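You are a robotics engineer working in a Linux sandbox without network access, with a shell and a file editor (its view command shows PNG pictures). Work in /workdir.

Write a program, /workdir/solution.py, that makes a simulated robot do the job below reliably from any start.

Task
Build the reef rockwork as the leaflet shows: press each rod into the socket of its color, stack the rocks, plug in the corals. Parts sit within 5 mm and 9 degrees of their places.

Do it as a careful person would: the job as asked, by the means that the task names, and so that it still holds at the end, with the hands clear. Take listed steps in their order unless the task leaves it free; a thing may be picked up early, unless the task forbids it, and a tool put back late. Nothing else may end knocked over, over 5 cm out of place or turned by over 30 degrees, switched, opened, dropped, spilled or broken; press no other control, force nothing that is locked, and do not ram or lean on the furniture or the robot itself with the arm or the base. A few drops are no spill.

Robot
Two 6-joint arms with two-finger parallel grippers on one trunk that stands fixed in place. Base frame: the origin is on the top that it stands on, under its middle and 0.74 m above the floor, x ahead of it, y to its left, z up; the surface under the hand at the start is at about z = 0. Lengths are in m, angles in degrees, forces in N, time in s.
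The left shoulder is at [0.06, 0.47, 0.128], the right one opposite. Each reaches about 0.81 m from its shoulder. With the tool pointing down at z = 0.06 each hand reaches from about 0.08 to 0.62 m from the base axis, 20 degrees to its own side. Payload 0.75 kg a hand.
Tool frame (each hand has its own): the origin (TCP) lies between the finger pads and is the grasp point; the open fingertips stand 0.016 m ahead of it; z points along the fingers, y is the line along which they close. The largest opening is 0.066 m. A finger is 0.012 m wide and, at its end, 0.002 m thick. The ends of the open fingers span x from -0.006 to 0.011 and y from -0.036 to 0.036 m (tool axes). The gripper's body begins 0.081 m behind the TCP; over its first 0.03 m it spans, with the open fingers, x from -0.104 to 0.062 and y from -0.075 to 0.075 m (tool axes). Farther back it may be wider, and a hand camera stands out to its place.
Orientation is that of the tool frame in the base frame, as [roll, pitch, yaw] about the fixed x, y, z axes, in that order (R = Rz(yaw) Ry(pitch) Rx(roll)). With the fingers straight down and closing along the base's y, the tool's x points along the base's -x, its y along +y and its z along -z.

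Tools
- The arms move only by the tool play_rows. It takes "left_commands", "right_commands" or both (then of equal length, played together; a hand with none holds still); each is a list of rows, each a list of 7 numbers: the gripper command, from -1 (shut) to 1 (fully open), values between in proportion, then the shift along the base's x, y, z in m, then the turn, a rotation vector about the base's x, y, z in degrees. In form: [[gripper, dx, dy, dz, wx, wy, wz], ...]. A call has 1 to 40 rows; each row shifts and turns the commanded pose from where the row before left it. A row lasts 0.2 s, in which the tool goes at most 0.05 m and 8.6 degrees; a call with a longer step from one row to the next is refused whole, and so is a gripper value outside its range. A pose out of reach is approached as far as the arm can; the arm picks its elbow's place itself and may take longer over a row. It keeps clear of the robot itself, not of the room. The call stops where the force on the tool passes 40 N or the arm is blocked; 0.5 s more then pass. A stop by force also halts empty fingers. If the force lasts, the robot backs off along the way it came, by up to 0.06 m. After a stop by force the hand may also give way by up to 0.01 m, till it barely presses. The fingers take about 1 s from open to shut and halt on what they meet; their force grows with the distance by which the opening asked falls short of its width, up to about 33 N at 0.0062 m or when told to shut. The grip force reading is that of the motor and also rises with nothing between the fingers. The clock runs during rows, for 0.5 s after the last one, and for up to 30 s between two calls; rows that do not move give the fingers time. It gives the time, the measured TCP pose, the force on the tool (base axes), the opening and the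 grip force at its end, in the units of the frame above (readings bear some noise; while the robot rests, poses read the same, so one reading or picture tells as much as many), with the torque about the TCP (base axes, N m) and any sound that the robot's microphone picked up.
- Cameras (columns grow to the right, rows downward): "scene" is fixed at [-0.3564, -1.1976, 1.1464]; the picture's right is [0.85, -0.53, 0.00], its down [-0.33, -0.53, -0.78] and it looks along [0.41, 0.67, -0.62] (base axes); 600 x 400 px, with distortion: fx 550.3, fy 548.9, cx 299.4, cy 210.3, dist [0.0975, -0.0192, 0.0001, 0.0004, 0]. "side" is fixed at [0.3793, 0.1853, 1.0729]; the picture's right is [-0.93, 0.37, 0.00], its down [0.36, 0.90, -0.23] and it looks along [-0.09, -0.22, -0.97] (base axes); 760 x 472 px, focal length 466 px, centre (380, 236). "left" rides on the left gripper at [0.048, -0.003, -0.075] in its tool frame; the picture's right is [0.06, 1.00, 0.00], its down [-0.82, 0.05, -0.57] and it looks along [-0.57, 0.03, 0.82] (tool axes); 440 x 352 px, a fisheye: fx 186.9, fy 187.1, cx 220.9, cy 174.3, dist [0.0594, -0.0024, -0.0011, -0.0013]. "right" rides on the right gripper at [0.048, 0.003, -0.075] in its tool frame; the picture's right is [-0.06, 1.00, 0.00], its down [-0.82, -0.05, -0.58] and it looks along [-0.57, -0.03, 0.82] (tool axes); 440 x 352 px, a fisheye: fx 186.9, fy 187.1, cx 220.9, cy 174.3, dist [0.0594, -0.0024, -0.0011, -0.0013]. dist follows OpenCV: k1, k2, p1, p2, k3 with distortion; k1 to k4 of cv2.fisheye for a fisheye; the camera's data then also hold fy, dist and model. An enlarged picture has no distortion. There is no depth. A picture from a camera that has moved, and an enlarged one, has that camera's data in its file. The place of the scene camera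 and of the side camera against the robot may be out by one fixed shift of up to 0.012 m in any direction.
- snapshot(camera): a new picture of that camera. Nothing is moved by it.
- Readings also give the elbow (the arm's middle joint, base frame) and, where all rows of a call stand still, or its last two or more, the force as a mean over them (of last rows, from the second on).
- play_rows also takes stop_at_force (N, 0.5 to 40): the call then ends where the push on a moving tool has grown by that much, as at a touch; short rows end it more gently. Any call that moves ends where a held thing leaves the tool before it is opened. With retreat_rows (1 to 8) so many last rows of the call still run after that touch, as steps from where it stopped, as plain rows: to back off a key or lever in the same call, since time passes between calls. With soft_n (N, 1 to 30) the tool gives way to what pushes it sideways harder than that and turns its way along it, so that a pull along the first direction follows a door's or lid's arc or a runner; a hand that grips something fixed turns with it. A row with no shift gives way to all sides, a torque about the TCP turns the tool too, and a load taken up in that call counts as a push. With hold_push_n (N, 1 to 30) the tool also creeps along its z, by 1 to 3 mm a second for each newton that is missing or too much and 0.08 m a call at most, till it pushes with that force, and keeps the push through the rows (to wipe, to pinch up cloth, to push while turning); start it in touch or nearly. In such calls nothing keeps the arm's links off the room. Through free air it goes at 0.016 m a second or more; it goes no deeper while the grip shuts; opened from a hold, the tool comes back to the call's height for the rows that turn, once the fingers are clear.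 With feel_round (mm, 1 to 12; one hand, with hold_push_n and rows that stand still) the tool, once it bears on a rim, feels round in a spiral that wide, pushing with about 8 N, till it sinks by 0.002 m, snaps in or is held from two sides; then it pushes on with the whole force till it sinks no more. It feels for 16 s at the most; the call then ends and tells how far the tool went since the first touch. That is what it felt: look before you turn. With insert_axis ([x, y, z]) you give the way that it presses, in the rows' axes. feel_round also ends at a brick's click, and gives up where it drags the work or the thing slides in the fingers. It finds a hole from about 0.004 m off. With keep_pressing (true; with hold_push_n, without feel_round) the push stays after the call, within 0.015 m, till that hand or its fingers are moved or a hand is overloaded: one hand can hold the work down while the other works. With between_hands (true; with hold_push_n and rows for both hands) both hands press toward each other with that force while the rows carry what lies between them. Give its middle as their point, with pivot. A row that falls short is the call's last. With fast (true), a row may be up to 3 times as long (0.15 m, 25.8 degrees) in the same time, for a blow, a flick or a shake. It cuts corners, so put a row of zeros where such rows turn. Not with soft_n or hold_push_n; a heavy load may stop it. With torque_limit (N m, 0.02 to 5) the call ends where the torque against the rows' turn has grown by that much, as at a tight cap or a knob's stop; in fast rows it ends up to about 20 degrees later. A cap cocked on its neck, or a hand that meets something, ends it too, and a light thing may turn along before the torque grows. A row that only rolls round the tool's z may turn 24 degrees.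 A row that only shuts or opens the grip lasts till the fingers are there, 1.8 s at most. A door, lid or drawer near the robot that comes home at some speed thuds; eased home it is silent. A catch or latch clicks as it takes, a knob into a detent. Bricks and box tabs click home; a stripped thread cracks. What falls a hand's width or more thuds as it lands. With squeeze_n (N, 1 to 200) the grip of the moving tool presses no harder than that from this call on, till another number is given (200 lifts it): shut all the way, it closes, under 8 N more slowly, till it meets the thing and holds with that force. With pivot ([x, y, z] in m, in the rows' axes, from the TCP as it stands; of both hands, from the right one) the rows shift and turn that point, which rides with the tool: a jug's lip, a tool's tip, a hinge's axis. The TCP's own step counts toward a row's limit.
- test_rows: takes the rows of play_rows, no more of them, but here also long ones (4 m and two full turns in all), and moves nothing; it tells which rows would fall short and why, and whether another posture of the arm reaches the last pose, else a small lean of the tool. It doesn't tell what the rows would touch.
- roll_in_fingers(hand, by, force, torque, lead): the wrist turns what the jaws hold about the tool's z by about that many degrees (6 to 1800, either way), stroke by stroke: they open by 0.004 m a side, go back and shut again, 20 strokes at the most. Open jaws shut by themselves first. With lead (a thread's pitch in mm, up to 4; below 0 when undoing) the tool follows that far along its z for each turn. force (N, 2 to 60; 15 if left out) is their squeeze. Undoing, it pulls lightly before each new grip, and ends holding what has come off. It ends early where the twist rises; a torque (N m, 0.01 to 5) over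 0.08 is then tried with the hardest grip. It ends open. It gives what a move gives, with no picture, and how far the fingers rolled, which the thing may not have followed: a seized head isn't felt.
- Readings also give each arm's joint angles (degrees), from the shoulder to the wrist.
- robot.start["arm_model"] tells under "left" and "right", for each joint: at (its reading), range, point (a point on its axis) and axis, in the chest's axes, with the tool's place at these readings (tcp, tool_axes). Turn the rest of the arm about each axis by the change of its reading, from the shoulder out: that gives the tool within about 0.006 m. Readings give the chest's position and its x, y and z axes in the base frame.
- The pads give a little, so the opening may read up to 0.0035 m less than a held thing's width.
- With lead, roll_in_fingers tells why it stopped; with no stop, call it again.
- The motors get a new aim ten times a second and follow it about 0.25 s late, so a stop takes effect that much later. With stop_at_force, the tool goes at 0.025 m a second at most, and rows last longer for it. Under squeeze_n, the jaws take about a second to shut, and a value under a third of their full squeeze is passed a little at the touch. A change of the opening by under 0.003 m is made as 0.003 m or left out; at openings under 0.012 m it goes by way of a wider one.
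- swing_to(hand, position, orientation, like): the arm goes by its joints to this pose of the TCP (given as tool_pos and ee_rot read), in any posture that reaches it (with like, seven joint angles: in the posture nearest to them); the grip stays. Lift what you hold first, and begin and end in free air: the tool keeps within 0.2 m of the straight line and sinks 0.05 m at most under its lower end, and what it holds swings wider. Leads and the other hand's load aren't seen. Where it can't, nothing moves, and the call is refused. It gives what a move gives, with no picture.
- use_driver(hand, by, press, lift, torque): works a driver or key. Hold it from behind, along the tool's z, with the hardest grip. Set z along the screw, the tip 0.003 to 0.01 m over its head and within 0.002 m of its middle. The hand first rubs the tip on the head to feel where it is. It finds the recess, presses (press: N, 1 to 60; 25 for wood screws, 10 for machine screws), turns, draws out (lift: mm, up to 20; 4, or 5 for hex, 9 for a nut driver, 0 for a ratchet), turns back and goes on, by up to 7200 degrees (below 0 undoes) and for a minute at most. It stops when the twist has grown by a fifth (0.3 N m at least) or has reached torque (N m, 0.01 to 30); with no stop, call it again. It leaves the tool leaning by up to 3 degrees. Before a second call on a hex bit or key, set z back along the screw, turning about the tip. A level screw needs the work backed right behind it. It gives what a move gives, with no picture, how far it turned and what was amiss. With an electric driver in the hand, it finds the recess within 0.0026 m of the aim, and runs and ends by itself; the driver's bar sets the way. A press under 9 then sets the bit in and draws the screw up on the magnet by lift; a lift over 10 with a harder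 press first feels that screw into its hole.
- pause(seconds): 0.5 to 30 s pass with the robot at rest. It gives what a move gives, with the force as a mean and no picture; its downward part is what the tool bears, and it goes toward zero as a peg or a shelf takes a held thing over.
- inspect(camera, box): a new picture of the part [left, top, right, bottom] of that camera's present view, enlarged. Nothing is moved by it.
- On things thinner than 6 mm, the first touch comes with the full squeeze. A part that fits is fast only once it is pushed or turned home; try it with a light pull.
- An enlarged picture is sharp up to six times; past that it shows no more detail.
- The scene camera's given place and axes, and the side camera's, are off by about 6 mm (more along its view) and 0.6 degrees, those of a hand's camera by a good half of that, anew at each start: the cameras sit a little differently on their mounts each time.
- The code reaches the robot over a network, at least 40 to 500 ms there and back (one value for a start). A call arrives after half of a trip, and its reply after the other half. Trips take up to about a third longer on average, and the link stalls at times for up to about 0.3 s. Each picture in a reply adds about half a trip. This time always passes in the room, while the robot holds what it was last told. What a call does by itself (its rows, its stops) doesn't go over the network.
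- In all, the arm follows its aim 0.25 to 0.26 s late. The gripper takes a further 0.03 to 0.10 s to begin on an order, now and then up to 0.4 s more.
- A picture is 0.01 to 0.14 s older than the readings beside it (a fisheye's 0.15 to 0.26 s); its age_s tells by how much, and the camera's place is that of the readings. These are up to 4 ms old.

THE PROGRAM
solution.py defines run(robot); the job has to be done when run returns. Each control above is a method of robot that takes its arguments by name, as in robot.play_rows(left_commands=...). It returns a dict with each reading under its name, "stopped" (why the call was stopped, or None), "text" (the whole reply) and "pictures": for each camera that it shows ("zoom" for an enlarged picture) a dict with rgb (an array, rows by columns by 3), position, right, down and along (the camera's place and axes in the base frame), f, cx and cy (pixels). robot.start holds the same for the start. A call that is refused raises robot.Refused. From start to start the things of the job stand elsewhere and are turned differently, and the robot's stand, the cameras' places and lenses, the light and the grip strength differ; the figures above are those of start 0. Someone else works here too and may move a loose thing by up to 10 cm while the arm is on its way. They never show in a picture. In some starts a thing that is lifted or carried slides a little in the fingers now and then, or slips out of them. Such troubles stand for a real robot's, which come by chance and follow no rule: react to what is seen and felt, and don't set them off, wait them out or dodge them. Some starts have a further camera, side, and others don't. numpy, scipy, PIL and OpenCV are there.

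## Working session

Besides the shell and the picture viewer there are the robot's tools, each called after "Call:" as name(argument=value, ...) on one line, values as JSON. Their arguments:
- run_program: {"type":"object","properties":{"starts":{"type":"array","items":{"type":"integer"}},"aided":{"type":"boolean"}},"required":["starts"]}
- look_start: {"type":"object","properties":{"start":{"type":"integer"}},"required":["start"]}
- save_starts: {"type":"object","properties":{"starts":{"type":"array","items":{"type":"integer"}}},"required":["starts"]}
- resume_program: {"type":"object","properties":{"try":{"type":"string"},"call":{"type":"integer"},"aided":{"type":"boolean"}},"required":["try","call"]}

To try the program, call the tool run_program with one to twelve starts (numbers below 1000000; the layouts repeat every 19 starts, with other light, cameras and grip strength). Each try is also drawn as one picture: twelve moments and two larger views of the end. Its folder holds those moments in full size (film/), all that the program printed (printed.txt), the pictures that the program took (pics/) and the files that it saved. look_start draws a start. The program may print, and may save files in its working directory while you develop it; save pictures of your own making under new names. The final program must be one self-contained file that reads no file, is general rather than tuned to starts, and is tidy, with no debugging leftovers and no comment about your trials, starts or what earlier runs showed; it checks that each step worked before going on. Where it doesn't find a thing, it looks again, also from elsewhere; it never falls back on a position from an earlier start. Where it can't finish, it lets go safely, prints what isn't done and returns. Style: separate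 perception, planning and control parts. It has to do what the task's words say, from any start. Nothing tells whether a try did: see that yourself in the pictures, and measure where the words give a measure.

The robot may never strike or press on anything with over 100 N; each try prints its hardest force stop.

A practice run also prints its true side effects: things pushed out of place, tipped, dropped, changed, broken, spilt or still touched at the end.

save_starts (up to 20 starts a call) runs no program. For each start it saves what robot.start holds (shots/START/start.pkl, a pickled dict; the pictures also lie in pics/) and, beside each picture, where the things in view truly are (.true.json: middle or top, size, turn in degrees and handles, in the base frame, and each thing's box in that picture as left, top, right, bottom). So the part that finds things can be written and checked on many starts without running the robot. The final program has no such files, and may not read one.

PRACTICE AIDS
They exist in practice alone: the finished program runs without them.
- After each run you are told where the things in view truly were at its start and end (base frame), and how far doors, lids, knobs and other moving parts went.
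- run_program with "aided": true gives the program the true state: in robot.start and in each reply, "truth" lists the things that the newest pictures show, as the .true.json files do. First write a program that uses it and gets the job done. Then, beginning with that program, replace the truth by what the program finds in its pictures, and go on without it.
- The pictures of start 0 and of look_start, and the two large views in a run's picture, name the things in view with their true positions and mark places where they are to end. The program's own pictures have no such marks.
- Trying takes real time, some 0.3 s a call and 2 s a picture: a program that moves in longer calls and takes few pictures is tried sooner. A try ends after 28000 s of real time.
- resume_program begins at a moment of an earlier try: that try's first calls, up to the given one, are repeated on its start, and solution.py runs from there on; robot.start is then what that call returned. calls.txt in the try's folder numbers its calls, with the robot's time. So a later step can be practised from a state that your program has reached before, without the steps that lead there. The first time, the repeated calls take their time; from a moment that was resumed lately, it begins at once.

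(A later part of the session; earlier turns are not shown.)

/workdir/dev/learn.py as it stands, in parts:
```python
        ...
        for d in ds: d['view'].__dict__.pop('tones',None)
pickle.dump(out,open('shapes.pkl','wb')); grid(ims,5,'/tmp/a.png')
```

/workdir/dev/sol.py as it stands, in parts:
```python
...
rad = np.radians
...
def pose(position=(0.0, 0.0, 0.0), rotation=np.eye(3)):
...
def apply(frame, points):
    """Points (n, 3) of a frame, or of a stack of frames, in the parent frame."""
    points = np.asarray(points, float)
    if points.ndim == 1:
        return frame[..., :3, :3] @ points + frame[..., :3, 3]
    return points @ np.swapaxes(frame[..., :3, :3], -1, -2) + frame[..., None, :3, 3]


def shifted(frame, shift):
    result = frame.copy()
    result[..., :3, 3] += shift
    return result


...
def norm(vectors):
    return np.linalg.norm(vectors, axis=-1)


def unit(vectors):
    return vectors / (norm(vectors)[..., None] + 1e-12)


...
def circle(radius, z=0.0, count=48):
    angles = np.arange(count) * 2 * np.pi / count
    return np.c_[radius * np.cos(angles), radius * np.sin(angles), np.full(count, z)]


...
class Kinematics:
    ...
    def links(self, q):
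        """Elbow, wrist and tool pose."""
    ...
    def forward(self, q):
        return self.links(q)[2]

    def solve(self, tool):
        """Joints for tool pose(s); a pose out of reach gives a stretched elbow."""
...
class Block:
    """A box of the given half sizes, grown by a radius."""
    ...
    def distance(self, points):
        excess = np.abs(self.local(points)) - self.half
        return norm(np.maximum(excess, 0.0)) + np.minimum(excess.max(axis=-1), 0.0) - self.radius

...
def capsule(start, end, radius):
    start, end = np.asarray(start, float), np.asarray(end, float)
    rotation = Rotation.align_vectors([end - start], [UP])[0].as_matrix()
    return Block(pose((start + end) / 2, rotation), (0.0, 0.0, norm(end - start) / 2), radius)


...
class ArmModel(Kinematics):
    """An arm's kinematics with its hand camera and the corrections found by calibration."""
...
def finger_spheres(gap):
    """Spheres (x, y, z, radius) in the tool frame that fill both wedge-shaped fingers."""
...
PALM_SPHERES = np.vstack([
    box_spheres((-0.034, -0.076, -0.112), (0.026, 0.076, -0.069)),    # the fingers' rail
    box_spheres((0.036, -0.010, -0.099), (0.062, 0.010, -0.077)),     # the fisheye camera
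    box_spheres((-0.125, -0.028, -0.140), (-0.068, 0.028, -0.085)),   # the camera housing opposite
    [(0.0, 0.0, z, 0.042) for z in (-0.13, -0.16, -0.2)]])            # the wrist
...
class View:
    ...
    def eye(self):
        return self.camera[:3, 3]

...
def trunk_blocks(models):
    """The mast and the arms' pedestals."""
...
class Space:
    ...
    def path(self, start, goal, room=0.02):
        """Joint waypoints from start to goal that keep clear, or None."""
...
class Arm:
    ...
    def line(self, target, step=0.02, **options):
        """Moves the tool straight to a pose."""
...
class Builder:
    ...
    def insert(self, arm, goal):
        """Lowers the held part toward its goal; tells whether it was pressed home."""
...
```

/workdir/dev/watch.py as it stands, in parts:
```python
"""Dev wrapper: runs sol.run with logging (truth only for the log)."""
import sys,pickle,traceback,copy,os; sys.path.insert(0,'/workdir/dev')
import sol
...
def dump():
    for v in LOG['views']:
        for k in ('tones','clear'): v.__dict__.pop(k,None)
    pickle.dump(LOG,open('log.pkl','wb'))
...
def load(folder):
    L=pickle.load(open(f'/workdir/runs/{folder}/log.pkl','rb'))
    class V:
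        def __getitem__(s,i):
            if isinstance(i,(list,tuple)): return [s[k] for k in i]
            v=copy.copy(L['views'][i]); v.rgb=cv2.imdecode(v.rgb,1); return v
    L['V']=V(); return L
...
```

```bash
cd /workdir && cat > /tmp/s3.py <<'E'
import sys,re; sys.path.insert(0,'/workdir/dev')
from watch import *
from scipy.optimize import minimize
st=pickle.load(open('/workdir/shots/19/start.pkl','rb'))
M={s:ArmModel(st,s) for s in ('left','right')}
free,hit=pickle.load(open('/tmp/fh.pkl','rb'))
A=np.vstack([PALM_SPHERES,finger_spheres(.066)])
def pts(lst):
    return np.array([apply(M[s].forward(q),A[:,:3])*(1,M[s].outward,1) for s,q in lst])
H=[(s,q) for s,q,_ in hit if q[1]>rad(-60)]; Hf=[(s,q) for s,_,q in hit if q[1]>rad(-60)]
PH,PF=pts(H),pts(Hf); own=norm(PH[:,:,:2]-(.06,.47)).min(1)<.2
def clear(P,x):
    b=[Block(pose((.06+x[0],.47+x[1],0)),x[2:5],x[5]),capsule((.06,.47,0),(.06,.47,x[6]),x[7])]
    return np.min([(k.distance(P)-A[:,3]).min(1) for k in b],axis=0)
def loss(x):
    h,f=clear(PH[own],x),clear(PF[own],x)
    return np.sum(np.log1p(np.exp(h/.002)))*2+np.sum(np.log1p(np.exp(-f/.002)).clip(0,6))
for x0 in ([0,0,.08,.08,.02,.02,.12,.06],[0,0,.05,.05,.01,.05,.1,.05]):
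    r=minimize(loss,x0,method='Nelder-Mead',options=dict(maxfev=1500,initial_simplex=np.array(x0)+np.vstack([np.zeros(8),.015*np.eye(8)]))); print((r.x*1e3).round(),r.fun)
    h,f=clear(PH[own],r.x),clear(PF[own],r.x); print(np.percentile(h*1e3,[0,10,50,90,97,100]),np.percentile(f*1e3,[0,5,10,25,50,100]))
import plot
im=np.full((900,1350,3),255,np.uint8)
Fp=pts(free[::1]).reshape(-1,3); rr=np.tile(A[:,3],len(free))
for k,(lo,hi) in enumerate([(-.02,.02),(.02,.04),(.04,.06),(.06,.08),(.08,.11),(.11,.15)]):
    s=(Fp[:,2]>lo)&(Fp[:,2]<hi)&(norm(Fp[:,:2]-(.06,.47))<.22)
    ox,oy=225+450*(k%3),225+450*(k//3)
    for p,r_ in zip(Fp[s],rr[s]): cv2.circle(im,(int(ox+(p[0]-.06)*1000),int(oy-(p[1]-.47)*1000)),int(min(r_,.009)*1000),(120,160,120),-1)
    for R in (50,100): cv2.circle(im,(ox,oy),R,(255,0,0),1)
    cv2.putText(im,'%d-%d'%(lo*1e3,hi*1e3),(ox-200,oy-200),0,.6,(0,0,0))
cv2.imwrite('/tmp/a.png',im[...,::-1])
mast=~own
for blk in trunk_blocks(M.values())[:2]:
    print('mast',np.sort((blk.distance(PH[mast])-A[:,3]).min(1)*1e3).round())
E
python3 /tmp/s3.py
```

```text
[-13.  10.  35.  34.   8. 103. 151.  37.] 663.4414784457435
[-43.8 -24.8  -8.3   1.3   5.8  11.3] [-36.6 -20.9 -14.5  -6.2   0.2  24.3]
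[-13.  10.  35.  35.   8. 102. 130.  50.] 671.610247494282
[-43.2 -26.1  -9.6   1.4   4.8  10.2] [-36.2 -26.  -15.8  -7.6  -0.   20.8]
mast [-40. -20. -18. -11.  -4.  -2.   6.  21.  22.  27.  35.  44.  44.  51.  55.  61.  62.  88. 122. 138. 205. 317.]
mast [-63. -44. -40. -40. -39. -39. -38. -38. -37. -36. -35. -34. -34. -34. -33. -32. -29. -27. -21. -13. -11.  -0.]
```

View /tmp/a.png

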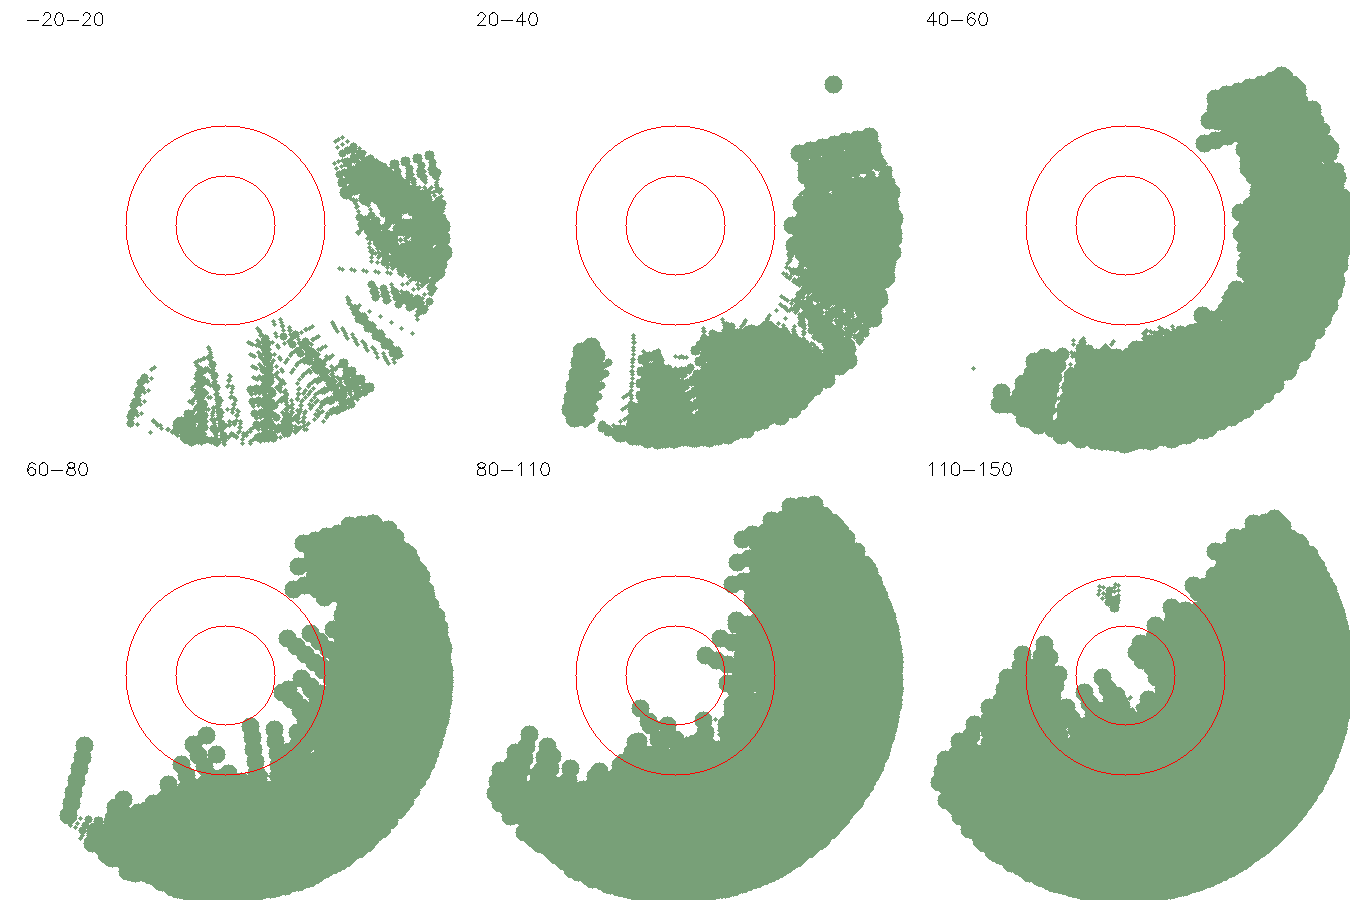

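```bash
cd /workdir && cat > /tmp/s4.py <<'E'
import sys,re; sys.path.insert(0,'/workdir/dev')
from watch import *
from scipy.optimize import differential_evolution
st=pickle.load(open('/workdir/shots/19/start.pkl','rb'))
M={s:ArmModel(st,s) for s in ('left','right')}
free,hit=pickle.load(open('/tmp/fh.pkl','rb'))
A=np.vstack([PALM_SPHERES+(0,0,0,.005),finger_spheres(.066)])
def pts(lst):
    return np.array([apply(M[s].forward(q),A[:,:3])*(1,M[s].outward,1) for s,q in lst])
H=[(s,q) for s,q,_ in hit if q[1]>rad(-60)]; Hf=[(s,q) for s,_,q in hit if q[1]>rad(-60)]
PH,PF=pts(H),pts(Hf); own=norm(PH[:,:,:2]-(.06,.47)).min(1)<.2
PH,PF=PH[own],PF[own]; H=[h for h,o in zip(H,own) if o]
def clear(P,x): return (Block(pose((.06+x[0],.47+x[1],x[6])),x[2:5],x[5]).distance(P)-A[:,3]).min(1)
def loss(x):
    h,f=clear(PH,x),clear(PF,x)
    return np.mean(np.maximum(h,0))*25+np.mean(np.maximum(-f,0))
r=differential_evolution(loss,[(-.03,.03),(-.03,.03),(0,.12),(0,.12),(0,.08),(0,.12),(-.08,.02)],maxiter=25,popsize=8,seed=0,polish=False); print((r.x*1e3).round(),r.fun)
for x in (r.x,[0,0,.06,.06,.02,.055,0],[0,0,.07,.07,.03,.045,0],[0,0,.055,.055,.01,.065,0]):
    h,f=clear(PH,x),clear(PF,x); print(np.percentile(h*1e3,[0,10,50,90,97,100]),np.percentile(f*1e3,[0,5,10,25,50,100]))
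h=clear(PH,r.x)
for i in np.argsort(-h)[:8]: print('%.0f'%(h[i]*1e3),np.degrees(H[i][1]).round(),(M[H[i][0]].forward(H[i][1])[:3,3]*1e3).round())
E
python3 /tmp/s4.py
```

```text
[ -3.  12.   2.   0.  53. 119.  -0.] 0.018883305510642868
[-73.4 -42.7 -21.8  -4.1   2.4   9.2] [-69.3 -39.5 -34.8 -24.2 -12.   15.8]
[-34.6 -15.8   5.7  53.3  76.4  94.6] [-27.6 -12.2  -7.1   5.7  12.5  94.6]
[-37.8 -19.2   2.3  53.2  76.4  94.6] [-34.4 -15.4 -10.4   2.    9.5  94.6]
[-37.1 -16.    6.6  53.4  76.8  94.6] [-27.4 -12.   -8.4   6.1  13.3  94.6]
9 [114. -48. 129.  -9. 112. -85.] [  77. -438.  185.]
5 [ 81. -38. 129.  -9. 111. -64.] [  96. -439.  180.]
4 [ 37.  -7. 135. -10.  69. -17.] [ 191. -411.   58.]
4 [ 24.   0. 134.  -3.  72.  -7.] [ 184. -426.   45.]
4 [ 45. -17. 137.  -3.  64. 103.] [ 176. -366.   72.]
3 [112. -17. 139. -21.  70.  -2.] [  75. -327.   74.]
3 [ -37.   -9.  135.   13.   67. -135.] [205. 411.  62.]
3 [ -3. -49. 133.  18. 103. -95.] [ 104. -413.  170.]
```

```bash
cd /workdir && python3 - <<'E'
s=open('/tmp/s4.py').read()
s=s[:s.index('def clear')]+'''
Hf=[h for h,o in zip(Hf,own) if o]
def upper(lst,P):
    el=np.array([M[s].links(q)[0]*(1,M[s].outward,1) for s,q in lst]); sh=M['left'].shoulder
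    along=(el-sh)[:,None]; off=P-sh; share=np.clip((off*along).sum(-1)/M['left'].upper**2,0,1)
    return (norm(off-share[...,None]*along)-A[:,3]).min(1)
UH,UF=upper(H,PH),upper(Hf,PF)
def clear(P,U,x): return np.minimum((Block(pose((.06+x[0],.47+x[1],0)),x[2:5],x[5]).distance(P)-A[:,3]).min(1),U-x[6])
def loss(x):
    h,f=clear(PH,UH,x),clear(PF,UF,x)
    return np.mean(np.maximum(h,0))*25+np.mean(np.maximum(-f,0))
r=differential_evolution(loss,[(-.03,.03),(-.03,.03),(0,.12),(0,.12),(0,.08),(0,.12),(0.01,.1)],maxiter=30,popsize=8,seed=0,polish=False); print((r.x*1e3).round(),r.fun)
for x in (r.x,[0,0,.06,.06,.02,.055,.05],[0,0,.07,.07,.03,.045,.05],[0,0,.04,.04,.02,.075,.05],[0,0,.02,.02,.015,.095,.05]):
    h,f=clear(PH,UH,x),clear(PF,UF,x); print(np.percentile(h*1e3,[0,10,50,90,97,100]),np.percentile(f*1e3,[0,5,10,25,50,100]))
h=clear(PH,UH,r.x)
for i in np.argsort(-h)[:8]: print('%.0f'%(h[i]*1e3),np.degrees(H[i][1]).round(),(M[H[i][0]].forward(H[i][1])[:3,3]*1e3).round())
low=np.array([M[s].forward(q)[2,3] for s,q in H])<.11
print(low.sum(),np.percentile(UH[~low]*1e3,[0,50,90,97,100]),np.percentile(UF[~low]*1e3,[0,50,90,97,100]))
'''
open('/tmp/s5.py','w').write(s)
E
python3 /tmp/s5.py; python3 - <<'E'
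import json,glob,numpy as np
d=[]
for k in range(19):
    T={}
    for f in glob.glob(f'/workdir/shots/{k}/pics/*.true.json'):
        j=json.load(open(f)); j=j if isinstance(j,list) else j.get('things',j)
        for t in j: T[t['name']]=t
    for n,t in T.items():
        c=t.get('centre') or t.get('middle'); r=np.hypot(c[0]-.06,abs(c[1])-.47)
        if r<.2: d.append((round(r*1e3),k,n,c[:2]))
print(*sorted(d),sep='\n')
E
```

```text
[-25.  -6.  51.  22.  14. 101.  52.] 0.010413360657491108
[-53.9 -31.5 -16.8  -4.5  -0.7   2.2] [-46.9 -31.7 -22.4 -15.5  -7.6  12.4]
[-42.1 -25.   -7.1   8.2  14.9  20.3] [-39.5 -21.7 -17.   -8.6   2.4  29.3]
[-42.1 -26.2  -9.5   5.3  11.5  17.5] [-39.5 -22.6 -18.4 -10.7   0.2  25.2]
[-42.1 -25.8  -8.3   3.9   8.7  15.2] [-39.5 -25.1 -18.6  -8.3   0.9  24.5]
[-46.4 -25.6  -7.7   5.6   9.2  14.1] [-39.5 -25.4 -17.8  -7.9   1.1  25.1]
2 [ -3. -49. 133.  18. 103. -95.] [ 104. -413.  170.]
2 [ -5. -27. 139. -10.  68.  71.] [ 197. -513.   90.]
1 [-73. -19. 141. -18.  63.  87.] [ 50. 314.  69.]
0 [-15. -27. 141.  21.  70. -97.] [ 201. -439.   92.]
-0 [ 70. -16. 142. -25.  58.  97.] [ 178. -351.   58.]
-0 [ -22.    4.  126.   11.   85. -157.] [203. 451.  79.]
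-1 [ -34.   -9.  132.   14.   78. -148.] [ 199. -507.   87.]
-1 [ -70.  -43.  134.   24.  107. -142.] [ 144. -472.  173.]
211 [14.8 34.6 51.4 53.5 67.5] [24.6 44.6 61.3 63.7 77.4]
(135, 16, 'teal staghorn coral', [0.139, -0.36])
(138, 5, 'teal staghorn coral', [0.197, -0.453])
(140, 2, 'beige rock', [0.085, -0.332])
(142, 6, 'green brain coral', [0.123, -0.343])
(153, 3, 'purple rock', [0.21, -0.501])
(153, 15, 'green rod', [0.208, 0.43])
(154, 8, 'green rod', [0.214, 0.462])
(154, 8, 'orange polyp coral', [0.184, -0.379])
(155, 16, 'green rod', [0.209, 0.427])
(160, 9, 'green rod', [0.151, 0.339])
(160, 14, 'teal staghorn coral', [0.164, -0.349])
(163, 10, 'green rod', [0.121, 0.319])
(163, 11, 'green rod', [0.215, 0.418])
(164, 5, 'green rod', [0.117, 0.316])
(165, 7, 'green rod', [0.211, 0.403])
(166, 1, 'beige rock', [0.164, -0.341])
(166, 6, 'purple rock', [0.226, -0.464])
(167, 14, 'purple rock', [0.213, -0.538])
(168, 13, 'purple rock', [0.15, -0.328])
(168, 18, 'teal staghorn coral', [0.228, -0.474])
(170, 1, 'green rod', [0.215, 0.399])
(173, 6, 'beige rock', [0.207, -0.378])
(173, 8, 'orange rod', [0.222, 0.408])
(173, 8, 'rod holder', [0.222, 0.408])
(175, 0, 'beige rock', [0.15, -0.32])
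(176, 11, 'orange rod', [0.201, 0.364])
(176, 11, 'rod holder', [0.201, 0.364])
(177, 17, 'green rod', [0.237, 0.457])
(178, 1, 'orange rod', [0.192, 0.35])
(178, 1, 'rod holder', [0.192, 0.35])
(178, 15, 'orange rod', [0.21, 0.375])
(178, 15, 'rod holder', [0.21, 0.375])
(180, 2, 'teal staghorn coral', [0.208, -0.572])
(180, 4, 'white rock', [0.1, -0.294])
(181, 16, 'orange rod', [0.212, 0.372])
(181, 16, 'rod holder', [0.212, 0.372])
(181, 17, 'orange rod', [0.228, 0.403])
(181, 17, 'rod holder', [0.228, 0.403])
(182, 9, 'white rock', [0.094, -0.291])
(182, 18, 'green rod', [0.212, 0.369])
(183, 5, 'beige rock', [0.22, -0.381])
(183, 6, 'green rod', [0.205, 0.358])
(185, 4, 'purple rock', [0.245, -0.462])
(186, 3, 'green rod', [0.138, 0.301])
(188, 18, 'orange polyp coral', [0.204, -0.349])
(190, 0, 'pink rock', [0.074, 0.281])
(190, 3, 'orange polyp coral', [0.109, -0.286])
(198, 1, 'green brain coral', [0.25, -0.415])
(198, 10, 'orange polyp coral', [0.233, -0.373])
(198, 18, 'orange rod', [0.189, 0.32])
(198, 18, 'rod holder', [0.189, 0.32])
(199, 6, 'orange rod', [0.178, 0.31])
(199, 6, 'rod holder', [0.178, 0.31])
(200, 17, 'yellow rod', [0.219, 0.349])
```

```bash
cd /workdir && cat > /tmp/s6.py <<'E'
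import sys,re; sys.path.insert(0,'/workdir/dev')
from watch import *
am,out=pickle.load(open('/workdir/runs/024_start19/probe.pkl','rb'))
st=pickle.load(open('/workdir/shots/19/start.pkl','rb'))
M={s:ArmModel(st,s) for s in ('left','right')}
B=[]
for s,qs,t in out:
    m=re.search(r"\(row (\d+): the arm would meet the robot's body; short by ([\d.]+) m and ([\d.]+)",t)
    if m and int(m.group(1))>8 and len(qs)!=30:
        k=int(m.group(1))-1; a,b=M[s].forward(qs[k-1]),M[s].forward(qs[k]); T=shifted(b,unit(a[:3,3]-b[:3,3])*float(m.group(2)))
        if norm(T[:2,3]-M[s].shoulder[:2])<.26: B.append((s,T,float(m.group(2))))
print(len(B),np.unique([b[2] for b in B],return_counts=True))
pickle.dump(B,open('/tmp/B.pkl','wb'))
im=np.full((800,1400,3),255,np.uint8)
for k,z in enumerate((0.016,-.02,-.05,-.08,-.11,-.14,-.17,-.2)):
    ox,oy=30+350*(k%4),370+400*(k//4)
    for s,T,_ in B:
        p=apply(T,np.array([0,0,z]))-M[s].shoulder*(1,1,0); cv2.circle(im,(int(ox+norm(p[:2])*1000),int(oy-p[2]*1000)),2,(255,0,0) if s=='left' else (0,0,255),-1)
    for g in range(0,301,100): cv2.line(im,(ox+g,oy),(ox+g,oy-350),(200,200,200)); cv2.line(im,(ox,oy-g),(ox+300,oy-g),(200,200,200))
    cv2.putText(im,str(z),(ox,oy-340),0,.6,(0,0,0))
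cv2.imwrite('/tmp/a.png',im[...,::-1])
E
python3 /tmp/s6.py
```

```text
244 (array([0., 0., 0., 0., 0., 0., 0., 0., 0., 0., 0., 0., 0.]), array([27,  9, 20, 28,  7, 11, 35, 14, 26, 41, 15,  8,  3]))
```

View /tmp/a.png

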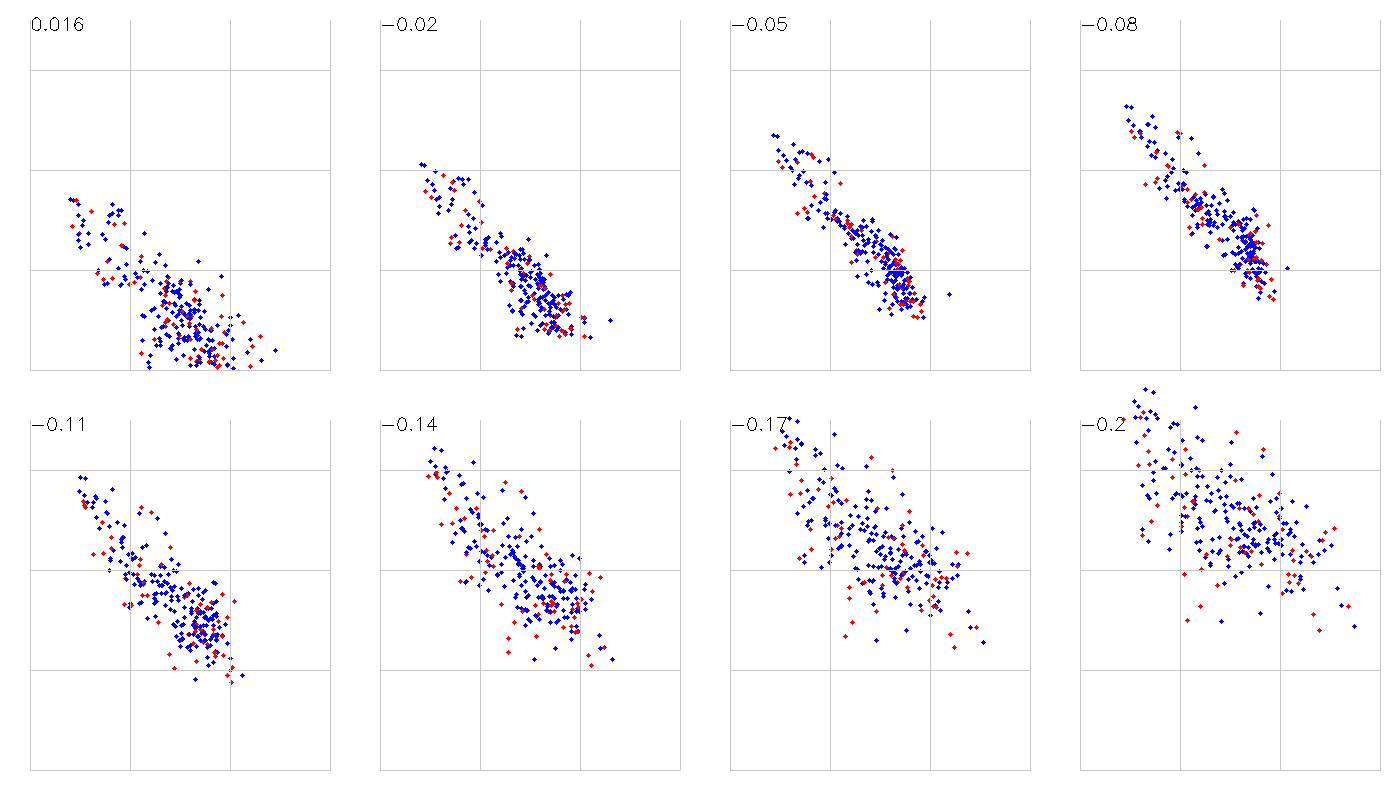

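```bash
cd /workdir && cat > /tmp/s7.py <<'E'
import sys,re; sys.path.insert(0,'/workdir/dev')
from watch import *
st=pickle.load(open('/workdir/shots/19/start.pkl','rb'))
M={s:ArmModel(st,s) for s in ('left','right')}
B=pickle.load(open('/tmp/B.pkl','rb')); T=np.array([b[1] for b in B]); o=np.array([M[b[0]].outward for b in B])
free,hit=pickle.load(open('/tmp/fh.pkl','rb')); TF=np.array([M[s].forward(q) for s,q in free]); oF=np.array([M[s].outward for s,q in free])
def d(x,T,o,two):
    r=[]
    for sg in (-1,1):
        p=apply(T,np.array([x[0],sg*x[1],x[2]])); p=p*np.c_[o*0+1,o,o*0+1]-(.06+x[3],.47+x[4],x[5])
        r.append(norm(p)-x[6])
    return np.min(r,axis=0)
for y in (0.001,.03):
    r=least_squares(lambda x:d(x,T,o,0),[0,y,-.06,0,0,.03,.18],loss='cauchy',f_scale=.002); print((r.x*1e3).round(1)); e=d(r.x,T,o,0); print(np.percentile(e*1e3,[0,5,25,50,75,90,95,100]), np.percentile(d(r.x,TF,oF,0)*1e3,[0,.1,.5,1]))
for i in np.argsort(-e)[:25]: print('%.0f'%(e[i]*1e3),np.degrees(M[B[i][0]].solve(T[i])).round(),(T[i,:3,3]*1e3).round())
E
python3 /tmp/s7.py
```

```text
[  1.6  29.1 -39.9  -1.9   2.9  21.7 159.3]
[-19.3 -14.4  -5.5   0.4   7.8  21.1  28.7  57.5] [-19.9 -12.8  -5.2   0.4]
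[  1.2 -28.5 -41.7  -2.2   2.3  16.  163.6]
[-19.3 -13.7  -5.9   0.4   7.   21.4  29.9  54.4] [-18.2 -12.5  -4.8  -0. ]
54 [-39.  -4. 144.  52.  35.  87.] [ 289. -539.   33.]
53 [109. -47. 129. -10. 110. -90.] [  81. -431.  185.]
50 [ 80. -37. 129. -10. 110. -65.] [  98. -437.  180.]
48 [ 17. -49. 129.   9. 110.  36.] [  79. -434.  186.]
41 [-16. -19. 128. -10. 116. 170.] [ 93. 429. 181.]
40 [ -50.  -19.  129.   21.  112. -146.] [ 144. -468.  177.]
39 [ -0. -48. 133.  18. 102. -92.] [ 107. -409.  170.]
39 [ 53. -26. 129. -12. 109. -34.] [124. 487. 171.]
37 [ 72. -52. 132.  -7. 104.  72.] [  97. -439.  170.]
35 [ 14. -46. 134.  24. 106.  49.] [  71. -387.  174.]
32 [ 96. -27. 131. -20. 108. 148.] [ 121. -415.  169.]
32 [ -68.  -42.  134.   25.  106. -140.] [ 147. -472.  173.]
30 [  11.  -15.  130.   21.  109. -152.] [ 103. -391.  164.]
29 [ 50. -51. 133.   7. 102.  67.] [  70. -418.  165.]
28 [-30. -18. 156.  65.  25. -92.] [271. 439.  36.]
27 [-74. -56. 136.  18.  97. -89.] [134. 439. 160.]
25 [ 20. -47. 133.  -9. 103. -40.] [ 111. -483.  160.]
24 [ 96. -14. 151. -17.  24.  15.] [  62. -272.   17.]
24 [-53. -52. 135.  18. 100.  54.] [ 135. -467.  163.]
24 [ 12. -50. 134.  -4. 103. -38.] [104. 464. 159.]
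23 [ 97. -34. 140. -31. 100. -63.] [ 157. -420.  149.]
23 [ -82.    2.  159.   90.   55. -150.] [243. 350.  42.]
23 [ -97.  -11.  131.   23.  108. -153.] [128. 402. 156.]
22 [ -22.    4.  125.   11.   85. -157.] [206. 451.  79.]
22 [144.   8. 153. -81.  50. 147.] [  18. -252.   20.]
```

```bash
cd /workdir && cat > /tmp/s8.py <<'E'
import sys,re; sys.path.insert(0,'/workdir/dev')
from watch import *
am,out=pickle.load(open('/workdir/runs/024_start19/probe.pkl','rb'))
st=pickle.load(open('/workdir/shots/19/start.pkl','rb'))
M={s:ArmModel(st,s) for s in ('left','right')}
print(np.degrees(M['left'].low),np.degrees(M['left'].high))
for s,qs,t in out:
    m=re.search(r"\(row (\d+): ([^;]*); short by ([\d.]+) m and ([\d.]+)",t)
    if m and 'body' not in m.group(2):
        k=int(m.group(1))-1; print(s[0],k,len(qs),np.degrees(qs[max(k-1,0)]).round().astype(int),np.degrees(qs[k]).round().astype(int),m.group(2)[:18],m.group(3),m.group(4),t.split('(')[0].count(','))
E
python3 /tmp/s8.py; cat dev/tplan.py
```

```text
[-171.   -88.8   16.  -115.    14.  -171. ] [171.   77.2 162.8 115.  122.  171. ]
l 22 30 [ -68  -39   80   37  112 -137] [ -68  -42   82   38  112 -140] joint 5 at its end 0.018 5.0 1
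r 15 30 [ 62  41  48  29 101 -29] [ 64  43  46  31 101 -34] the arm would meet 0.007 3.0 8
l 23 30 [-31 -41  89  69 110  12] [-29 -44  91  72 110  16] the arm can't take 0.003 0.0 0
l 21 30 [-40 -38  76 -45 103  10] [-39 -41  78 -47 103  14] joint 5 at its end 0.02 5.0 2
r 17 30 [ 79 -38  85   0 108  91] [ 81 -42  86   0 108  94] the arm can't take 0.004 0.0 6
l 21 30 [ -2 -47  98  63 113  55] [  0 -51 100  66 113  61] the arm can't take 0.026 4.0 2
r 21 30 [ 68 -26  55  27 100 -45] [ 70 -29  55  29 100 -49] the arm can't take 0.016 4.0 8
r 22 30 [ 13 -44  90  30  92 -88] [ 11 -47  92  31  92 -94] the arm can't take 0.012 6.0 6
r 22 30 [ 86 -34  73 -19 112 -93] [ 88 -37  74 -19 113 -99] the arm can't take 0.005 2.0 7
l 24 30 [-12 -42  88  20  80 -10] [-10 -45  89  20  79  -8] the arm can't take 0.015 3.0 5
r 19 30 [ 31 -32  68  33 110  83] [ 30 -34  68  34 111  85] the arm can't take 0.012 1.0 0
r 17 30 [58 27 47 23 72 43] [59 28 46 25 71 43] the arm would meet 0.004 1.0 12
r 24 30 [ 88 -45  92  65  99 -56] [ 90 -47  93  68  99 -60] joint 5 at its end 0.01 3.0 0
l 29 30 [-30 -26  55   3 109 -27] [-29 -28  55   3 109 -26] the arm can't take 0.012 1.0 0
r 23 30 [ 43 -37  81  43 102 131] [ 43 -40  81  44 102 135] the arm can't take 0.004 1.0 6
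l 23 30 [ -1 -30  65 -21 105  44] [  2 -33  66 -22 105  48] the arm can't take 0.005 2.0 3
r 23 30 [ 20 -38  78 -38  97 -58] [ 19 -41  79 -40  97 -63] the arm can't take 0.02 3.0 6
r 21 30 [ 27 -45  95  23  97 121] [ 27 -49  96  24  97 125] the arm can't take 0.012 3.0 8
r 22 30 [  1 -36  75   1  91 129] [  0 -38  75   1  91 133] the arm can't take 0.013 4.0 7
r 17 30 [ 57 -26  57 -22 106 -20] [ 58 -29  56 -24 107 -23] the arm can't take 0.014 2.0 12
r 21 30 [ 20 -30  62 -56 112  80] [ 19 -33  62 -58 113  82] joint 5 at its end 0.028 6.0 2
r 17 30 [ 89 -33  73  41  96  98] [ 92 -36  73  43  96 102] the arm can't take 0.009 1.0 0
l 22 30 [-10 -52 107  14  95  51] [ -8 -56 110  14  95  57] the arm can't take 0.014 3.0 7
from harness import *
import time,json,glob
def layout(n):
    s=pickle.load(open(f'/workdir/shots/{n}/start.pkl','rb')); T={}
    for f in glob.glob(f'/workdir/shots/{n}/pics/*.true.json'):
        j=json.load(open(f)); T.update({t['name']:t for t in (j if isinstance(j,list) else j['things'])})
    sc=Scene()
    for p in sc.parts:
        t=T[p.name]; p.frame=truth_frame(t)
        if t['tilt']>5:
            R=about(2,rad(t['yaw']+(0 if n else 0)))@about(1,rad(t['tilt'])); p.frame=pose(np.array(t['centre'])-R@UP*p.height/2,R)
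    for h,k in zip(sc.holders+[sc.plate,sc.leaflet],('rod holder','frag holder','rock base plate','leaflet')):
        if k in T: h.frame=truth_frame(T[k])
    return s,sc
if __name__=='__main__':
  for n in map(int,sys.argv[1:]):
    s,sc=layout(n); P=Planner(sc,[ArmModel(s,k) for k in ('left','right')]); out=[]; t0=time.time()
    for p in sc.parts:
        o=p.name[:3]
        for k in range(3):
            c=P.carry(p)
            if c is None: o+='!!NONE'; break
            pitch=np.degrees(np.arctan2(c.grasp[2,0],-c.grasp[2,2])); roll=np.degrees(np.arcsin(c.grasp[2,1]))
            cl=[P.space(c.side,p,[p]).clearance(P.models[c.side].solve(c.source@c.grasp))[0]]
            o+=':%s%d%s'%(c.side[0].upper(),round(pitch),'r' if abs(roll)>1 else '')+('(%.0f)'%(cl[0]*1e3) if cl[0]<.005 else ''); p.frame=c.target
            if c.final: break
            o+='[%.2f,%.2f]'%tuple(c.target[:2,3])
        p.frame=sc.goal(p); p.placed=True; out.append(o)
    print(n,round(time.time()-t0),' '.join(out),flush=True)
```

```bash
cd /workdir && grep -h " down\|^.*== " runs/023_start1013/trace.txt runs/023_start1024/trace.txt runs/023_start1022/trace.txt | python3 -c "
import sys,re
for l in sys.stdin:
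    if '==' in l: name=l.split('==')[1].split('real')[0].strip(); continue
    it=re.findall(r'(\d+):(-?\d+)\((\S+) (\S+) (\S+)\)',l)
    print(name[:12],' '.join('%s/%s@%.0f'%(a,b,float(z)) for a,b,x,y,z in it))
" | cut -c1-200
```

```text
orange rod 0/1@13 0/3@10 0/5@10 5/0@1 0/6@1 5/9@-0 0/1@-0
yellow rod 0/2@12 0/6@10 0/10@10 5/3@9 5/5@9 10/3@4 5/9@0 0/9@0 5/-1@1 10/6@0 15/10@0 20/16@-1 0/-6@-1
green rod 0/2@12 0/1@9 0/1@6 0/2@3 0/2@1 0/6@-0 0/7@-0 5/7@-1 0/-3@-1
white rock 0/0@87 0/-1@84 0/-0@80 0/0@65 0/-0@51 0/0@41 0/2@30 0/1@21 0/1@13 0/1@8 0/2@8 5/-4@11 0/-4@11
orange rod 0/2@14 0/5@10 0/2@9 0/2@8 5/5@8 10/7@-1 5/11@-1 10/13@-2 0/2@-2
yellow rod 0/1@13 0/7@12 0/10@11 5/11@11 10/15@11 0/-2@11
yellow rod 0/4@12 0/8@12 5/1@12 10/9@12 0/-1@12
yellow rod 0/6@11 0/6@11 5/-1@10 5/-0@10 10/4@9 10/9@1 5/11@0 10/15@-1 0/-0@-1
green rod 0/6@12 0/8@12 5/1@11 10/7@11 0/-2@11
green rod 0/1@12 0/8@12 5/2@12 10/6@12 0/-1@14
green rod 0/6@12 0/8@12 5/1@12 10/7@12 0/-1@14
green rod 0/5@12 0/8@12 5/2@12 10/6@12 0/-2@13
green rod 0/4@9 0/5@9 5/5@9 10/1@4 0/0@-0
green rod 0/1@12 0/4@10 0/7@9 5/7@9 10/12@9 0/-1@9
green rod 0/0@12 0/5@10 0/7@10 5/0@7 5/3@1 0/8@1 5/6@1 10/11@-0 0/-3@-0
white rock 0/-1@83 0/1@69 0/0@56 0/0@44 0/1@32 0/1@20 0/1@9 0/2@4 0/2@4 5/-3@3 5/-4@3 0/-3@3
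beige rock 0/1@57 0/-1@50 0/0@34 0/1@20 0/0@4 0/3@0 0/6@-0 5/8@-0 0/-2@0
purple rock 0/-1@58 0/0@41 0/0@30 0/0@20 0/1@8 0/1@3 0/2@3 5/6@1 5/7@1 0/-2@1
long arch ro 0/-1@46 0/-1@43 0/-1@40 0/-1@25 0/-1@9 0/2@-0 0/9@-0 5/6@-0 0/1@-0
pink rock 0/1@18 0/0@13 0/6@12 0/2@10 0/0@1 0/4@-1 0/4@-1 5/7@-1 0/-1@-1
grey rock 0/2@21 0/3@19 0/4@18 0/6@18 5/8@17 0/-3@19
grey rock 0/0@20 0/8@20 5/9@20 0/1@20
grey rock 0/1@20 0/2@18 0/1@15 0/1@2 0/5@1 0/7@1 5/-2@1 0/-4@2
teal staghor 0/2@16 0/1@14 0/2@12 0/6@10 0/7@10 5/6@10 10/8@8 10/10@3 5/10@3 10/12@0 10/16@0 15/17@-1 15/19@-1 20/25@-1 25/29@-1 30/36@-1 0/3@-1
orange polyp 0/1@15 0/7@14 5/3@12 5/8@8 0/6@8 0/8@7 5/8@7 10/11@2 5/12@2 10/14@2 15/18@0 15/21@0 20/26@0 25/31@0 30/1@-0 0/-2@0
orange polyp 0/-5@5 5/-1@5 10/2@3 10/5@3 15/9@1 15/15@1 20/19@0 25/24@0 30/32@0 0/-4@0
orange polyp 0/10@4 5/5@4 10/10@4 15/15@4 20/15@-0 15/19@-1 20/25@-1 25/30@-1 30/34@-1 0/6@-1
green brain  0/5@15 0/6@13 0/5@13 5/8@13 10/9@10 5/9@8 5/10@8 10/12@2 5/8@2 10/13@2 15/19@-2 10/13@-2 15/20@-2 20/26@-2 25/28@-2 30/33@-2 0/2@-2
orange rod 0/2@13 0/7@11 0/9@10 5/2@10 10/2@8 10/6@1 5/13@0 0/4@0
yellow rod 0/2@12 0/10@11 5/10@11 10/19@10 0/-1@8
yellow rod 0/1@12 0/11@12 5/2@12 10/10@12 0/-2@12
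yellow rod 0/2@12 0/2@9 0/1@6 0/2@4 0/4@2 0/8@1 5/4@1 10/8@1 15/13@1 20/15@1 0/-0@0
green rod 0/0@13 0/2@10 0/8@10 5/5@9 5/6@9 10/6@0 5/12@-1 0/-2@-1
white rock 0/-1@10 0/-2@6 0/-1@6 0/-3@5
white rock 0/0@88 0/1@85 0/1@82 0/1@68 0/-0@54 0/-0@40 0/0@26 0/0@12 0/1@1 0/8@0 5/1@-0 0/-4@1
beige rock 0/0@57 0/-1@50 0/1@34 0/-0@21 0/1@8 0/1@3 0/0@2 5/8@-0 5/11@-0 0/-3@0
purple rock 0/0@71 0/-0@68 0/-0@65 0/0@62 0/2@48 0/0@34 0/0@21 0/1@8 0/0@2 0/1@2 0/0@2 5/4@1 0/-3@1
long arch ro 0/-0@46 0/0@44 0/1@40 0/-0@24 0/-0@9 0/9@1 0/12@1 5/0@1 0/1@1
pink rock 0/0@17 0/1@14 0/2@10 0/8@0 0/12@0 5/0@0 0/-2@1
grey rock 0/0@20 0/0@16 0/2@13 0/1@1 0/7@-0 0/9@-0 5/10@-0 0/-1@-0
teal staghor 0/1@17 0/1@15 0/2@12 0/2@11 0/2@10 5/7@10 5/8@9 10/9@1 5/9@-0 5/7@-0 10/14@-0 15/17@-0 20/22@-0 25/28@-0 30/33@-1 0/0@-0
orange polyp 0/1@14 0/2@11 0/6@8 0/8@8 5/5@8 10/8@4 5/7@1 0/8@1 5/6@1 10/12@-1 10/17@-1 15/23@-1 20/24@-2 25/31@-2 30/37@-2 0/5@-2
```

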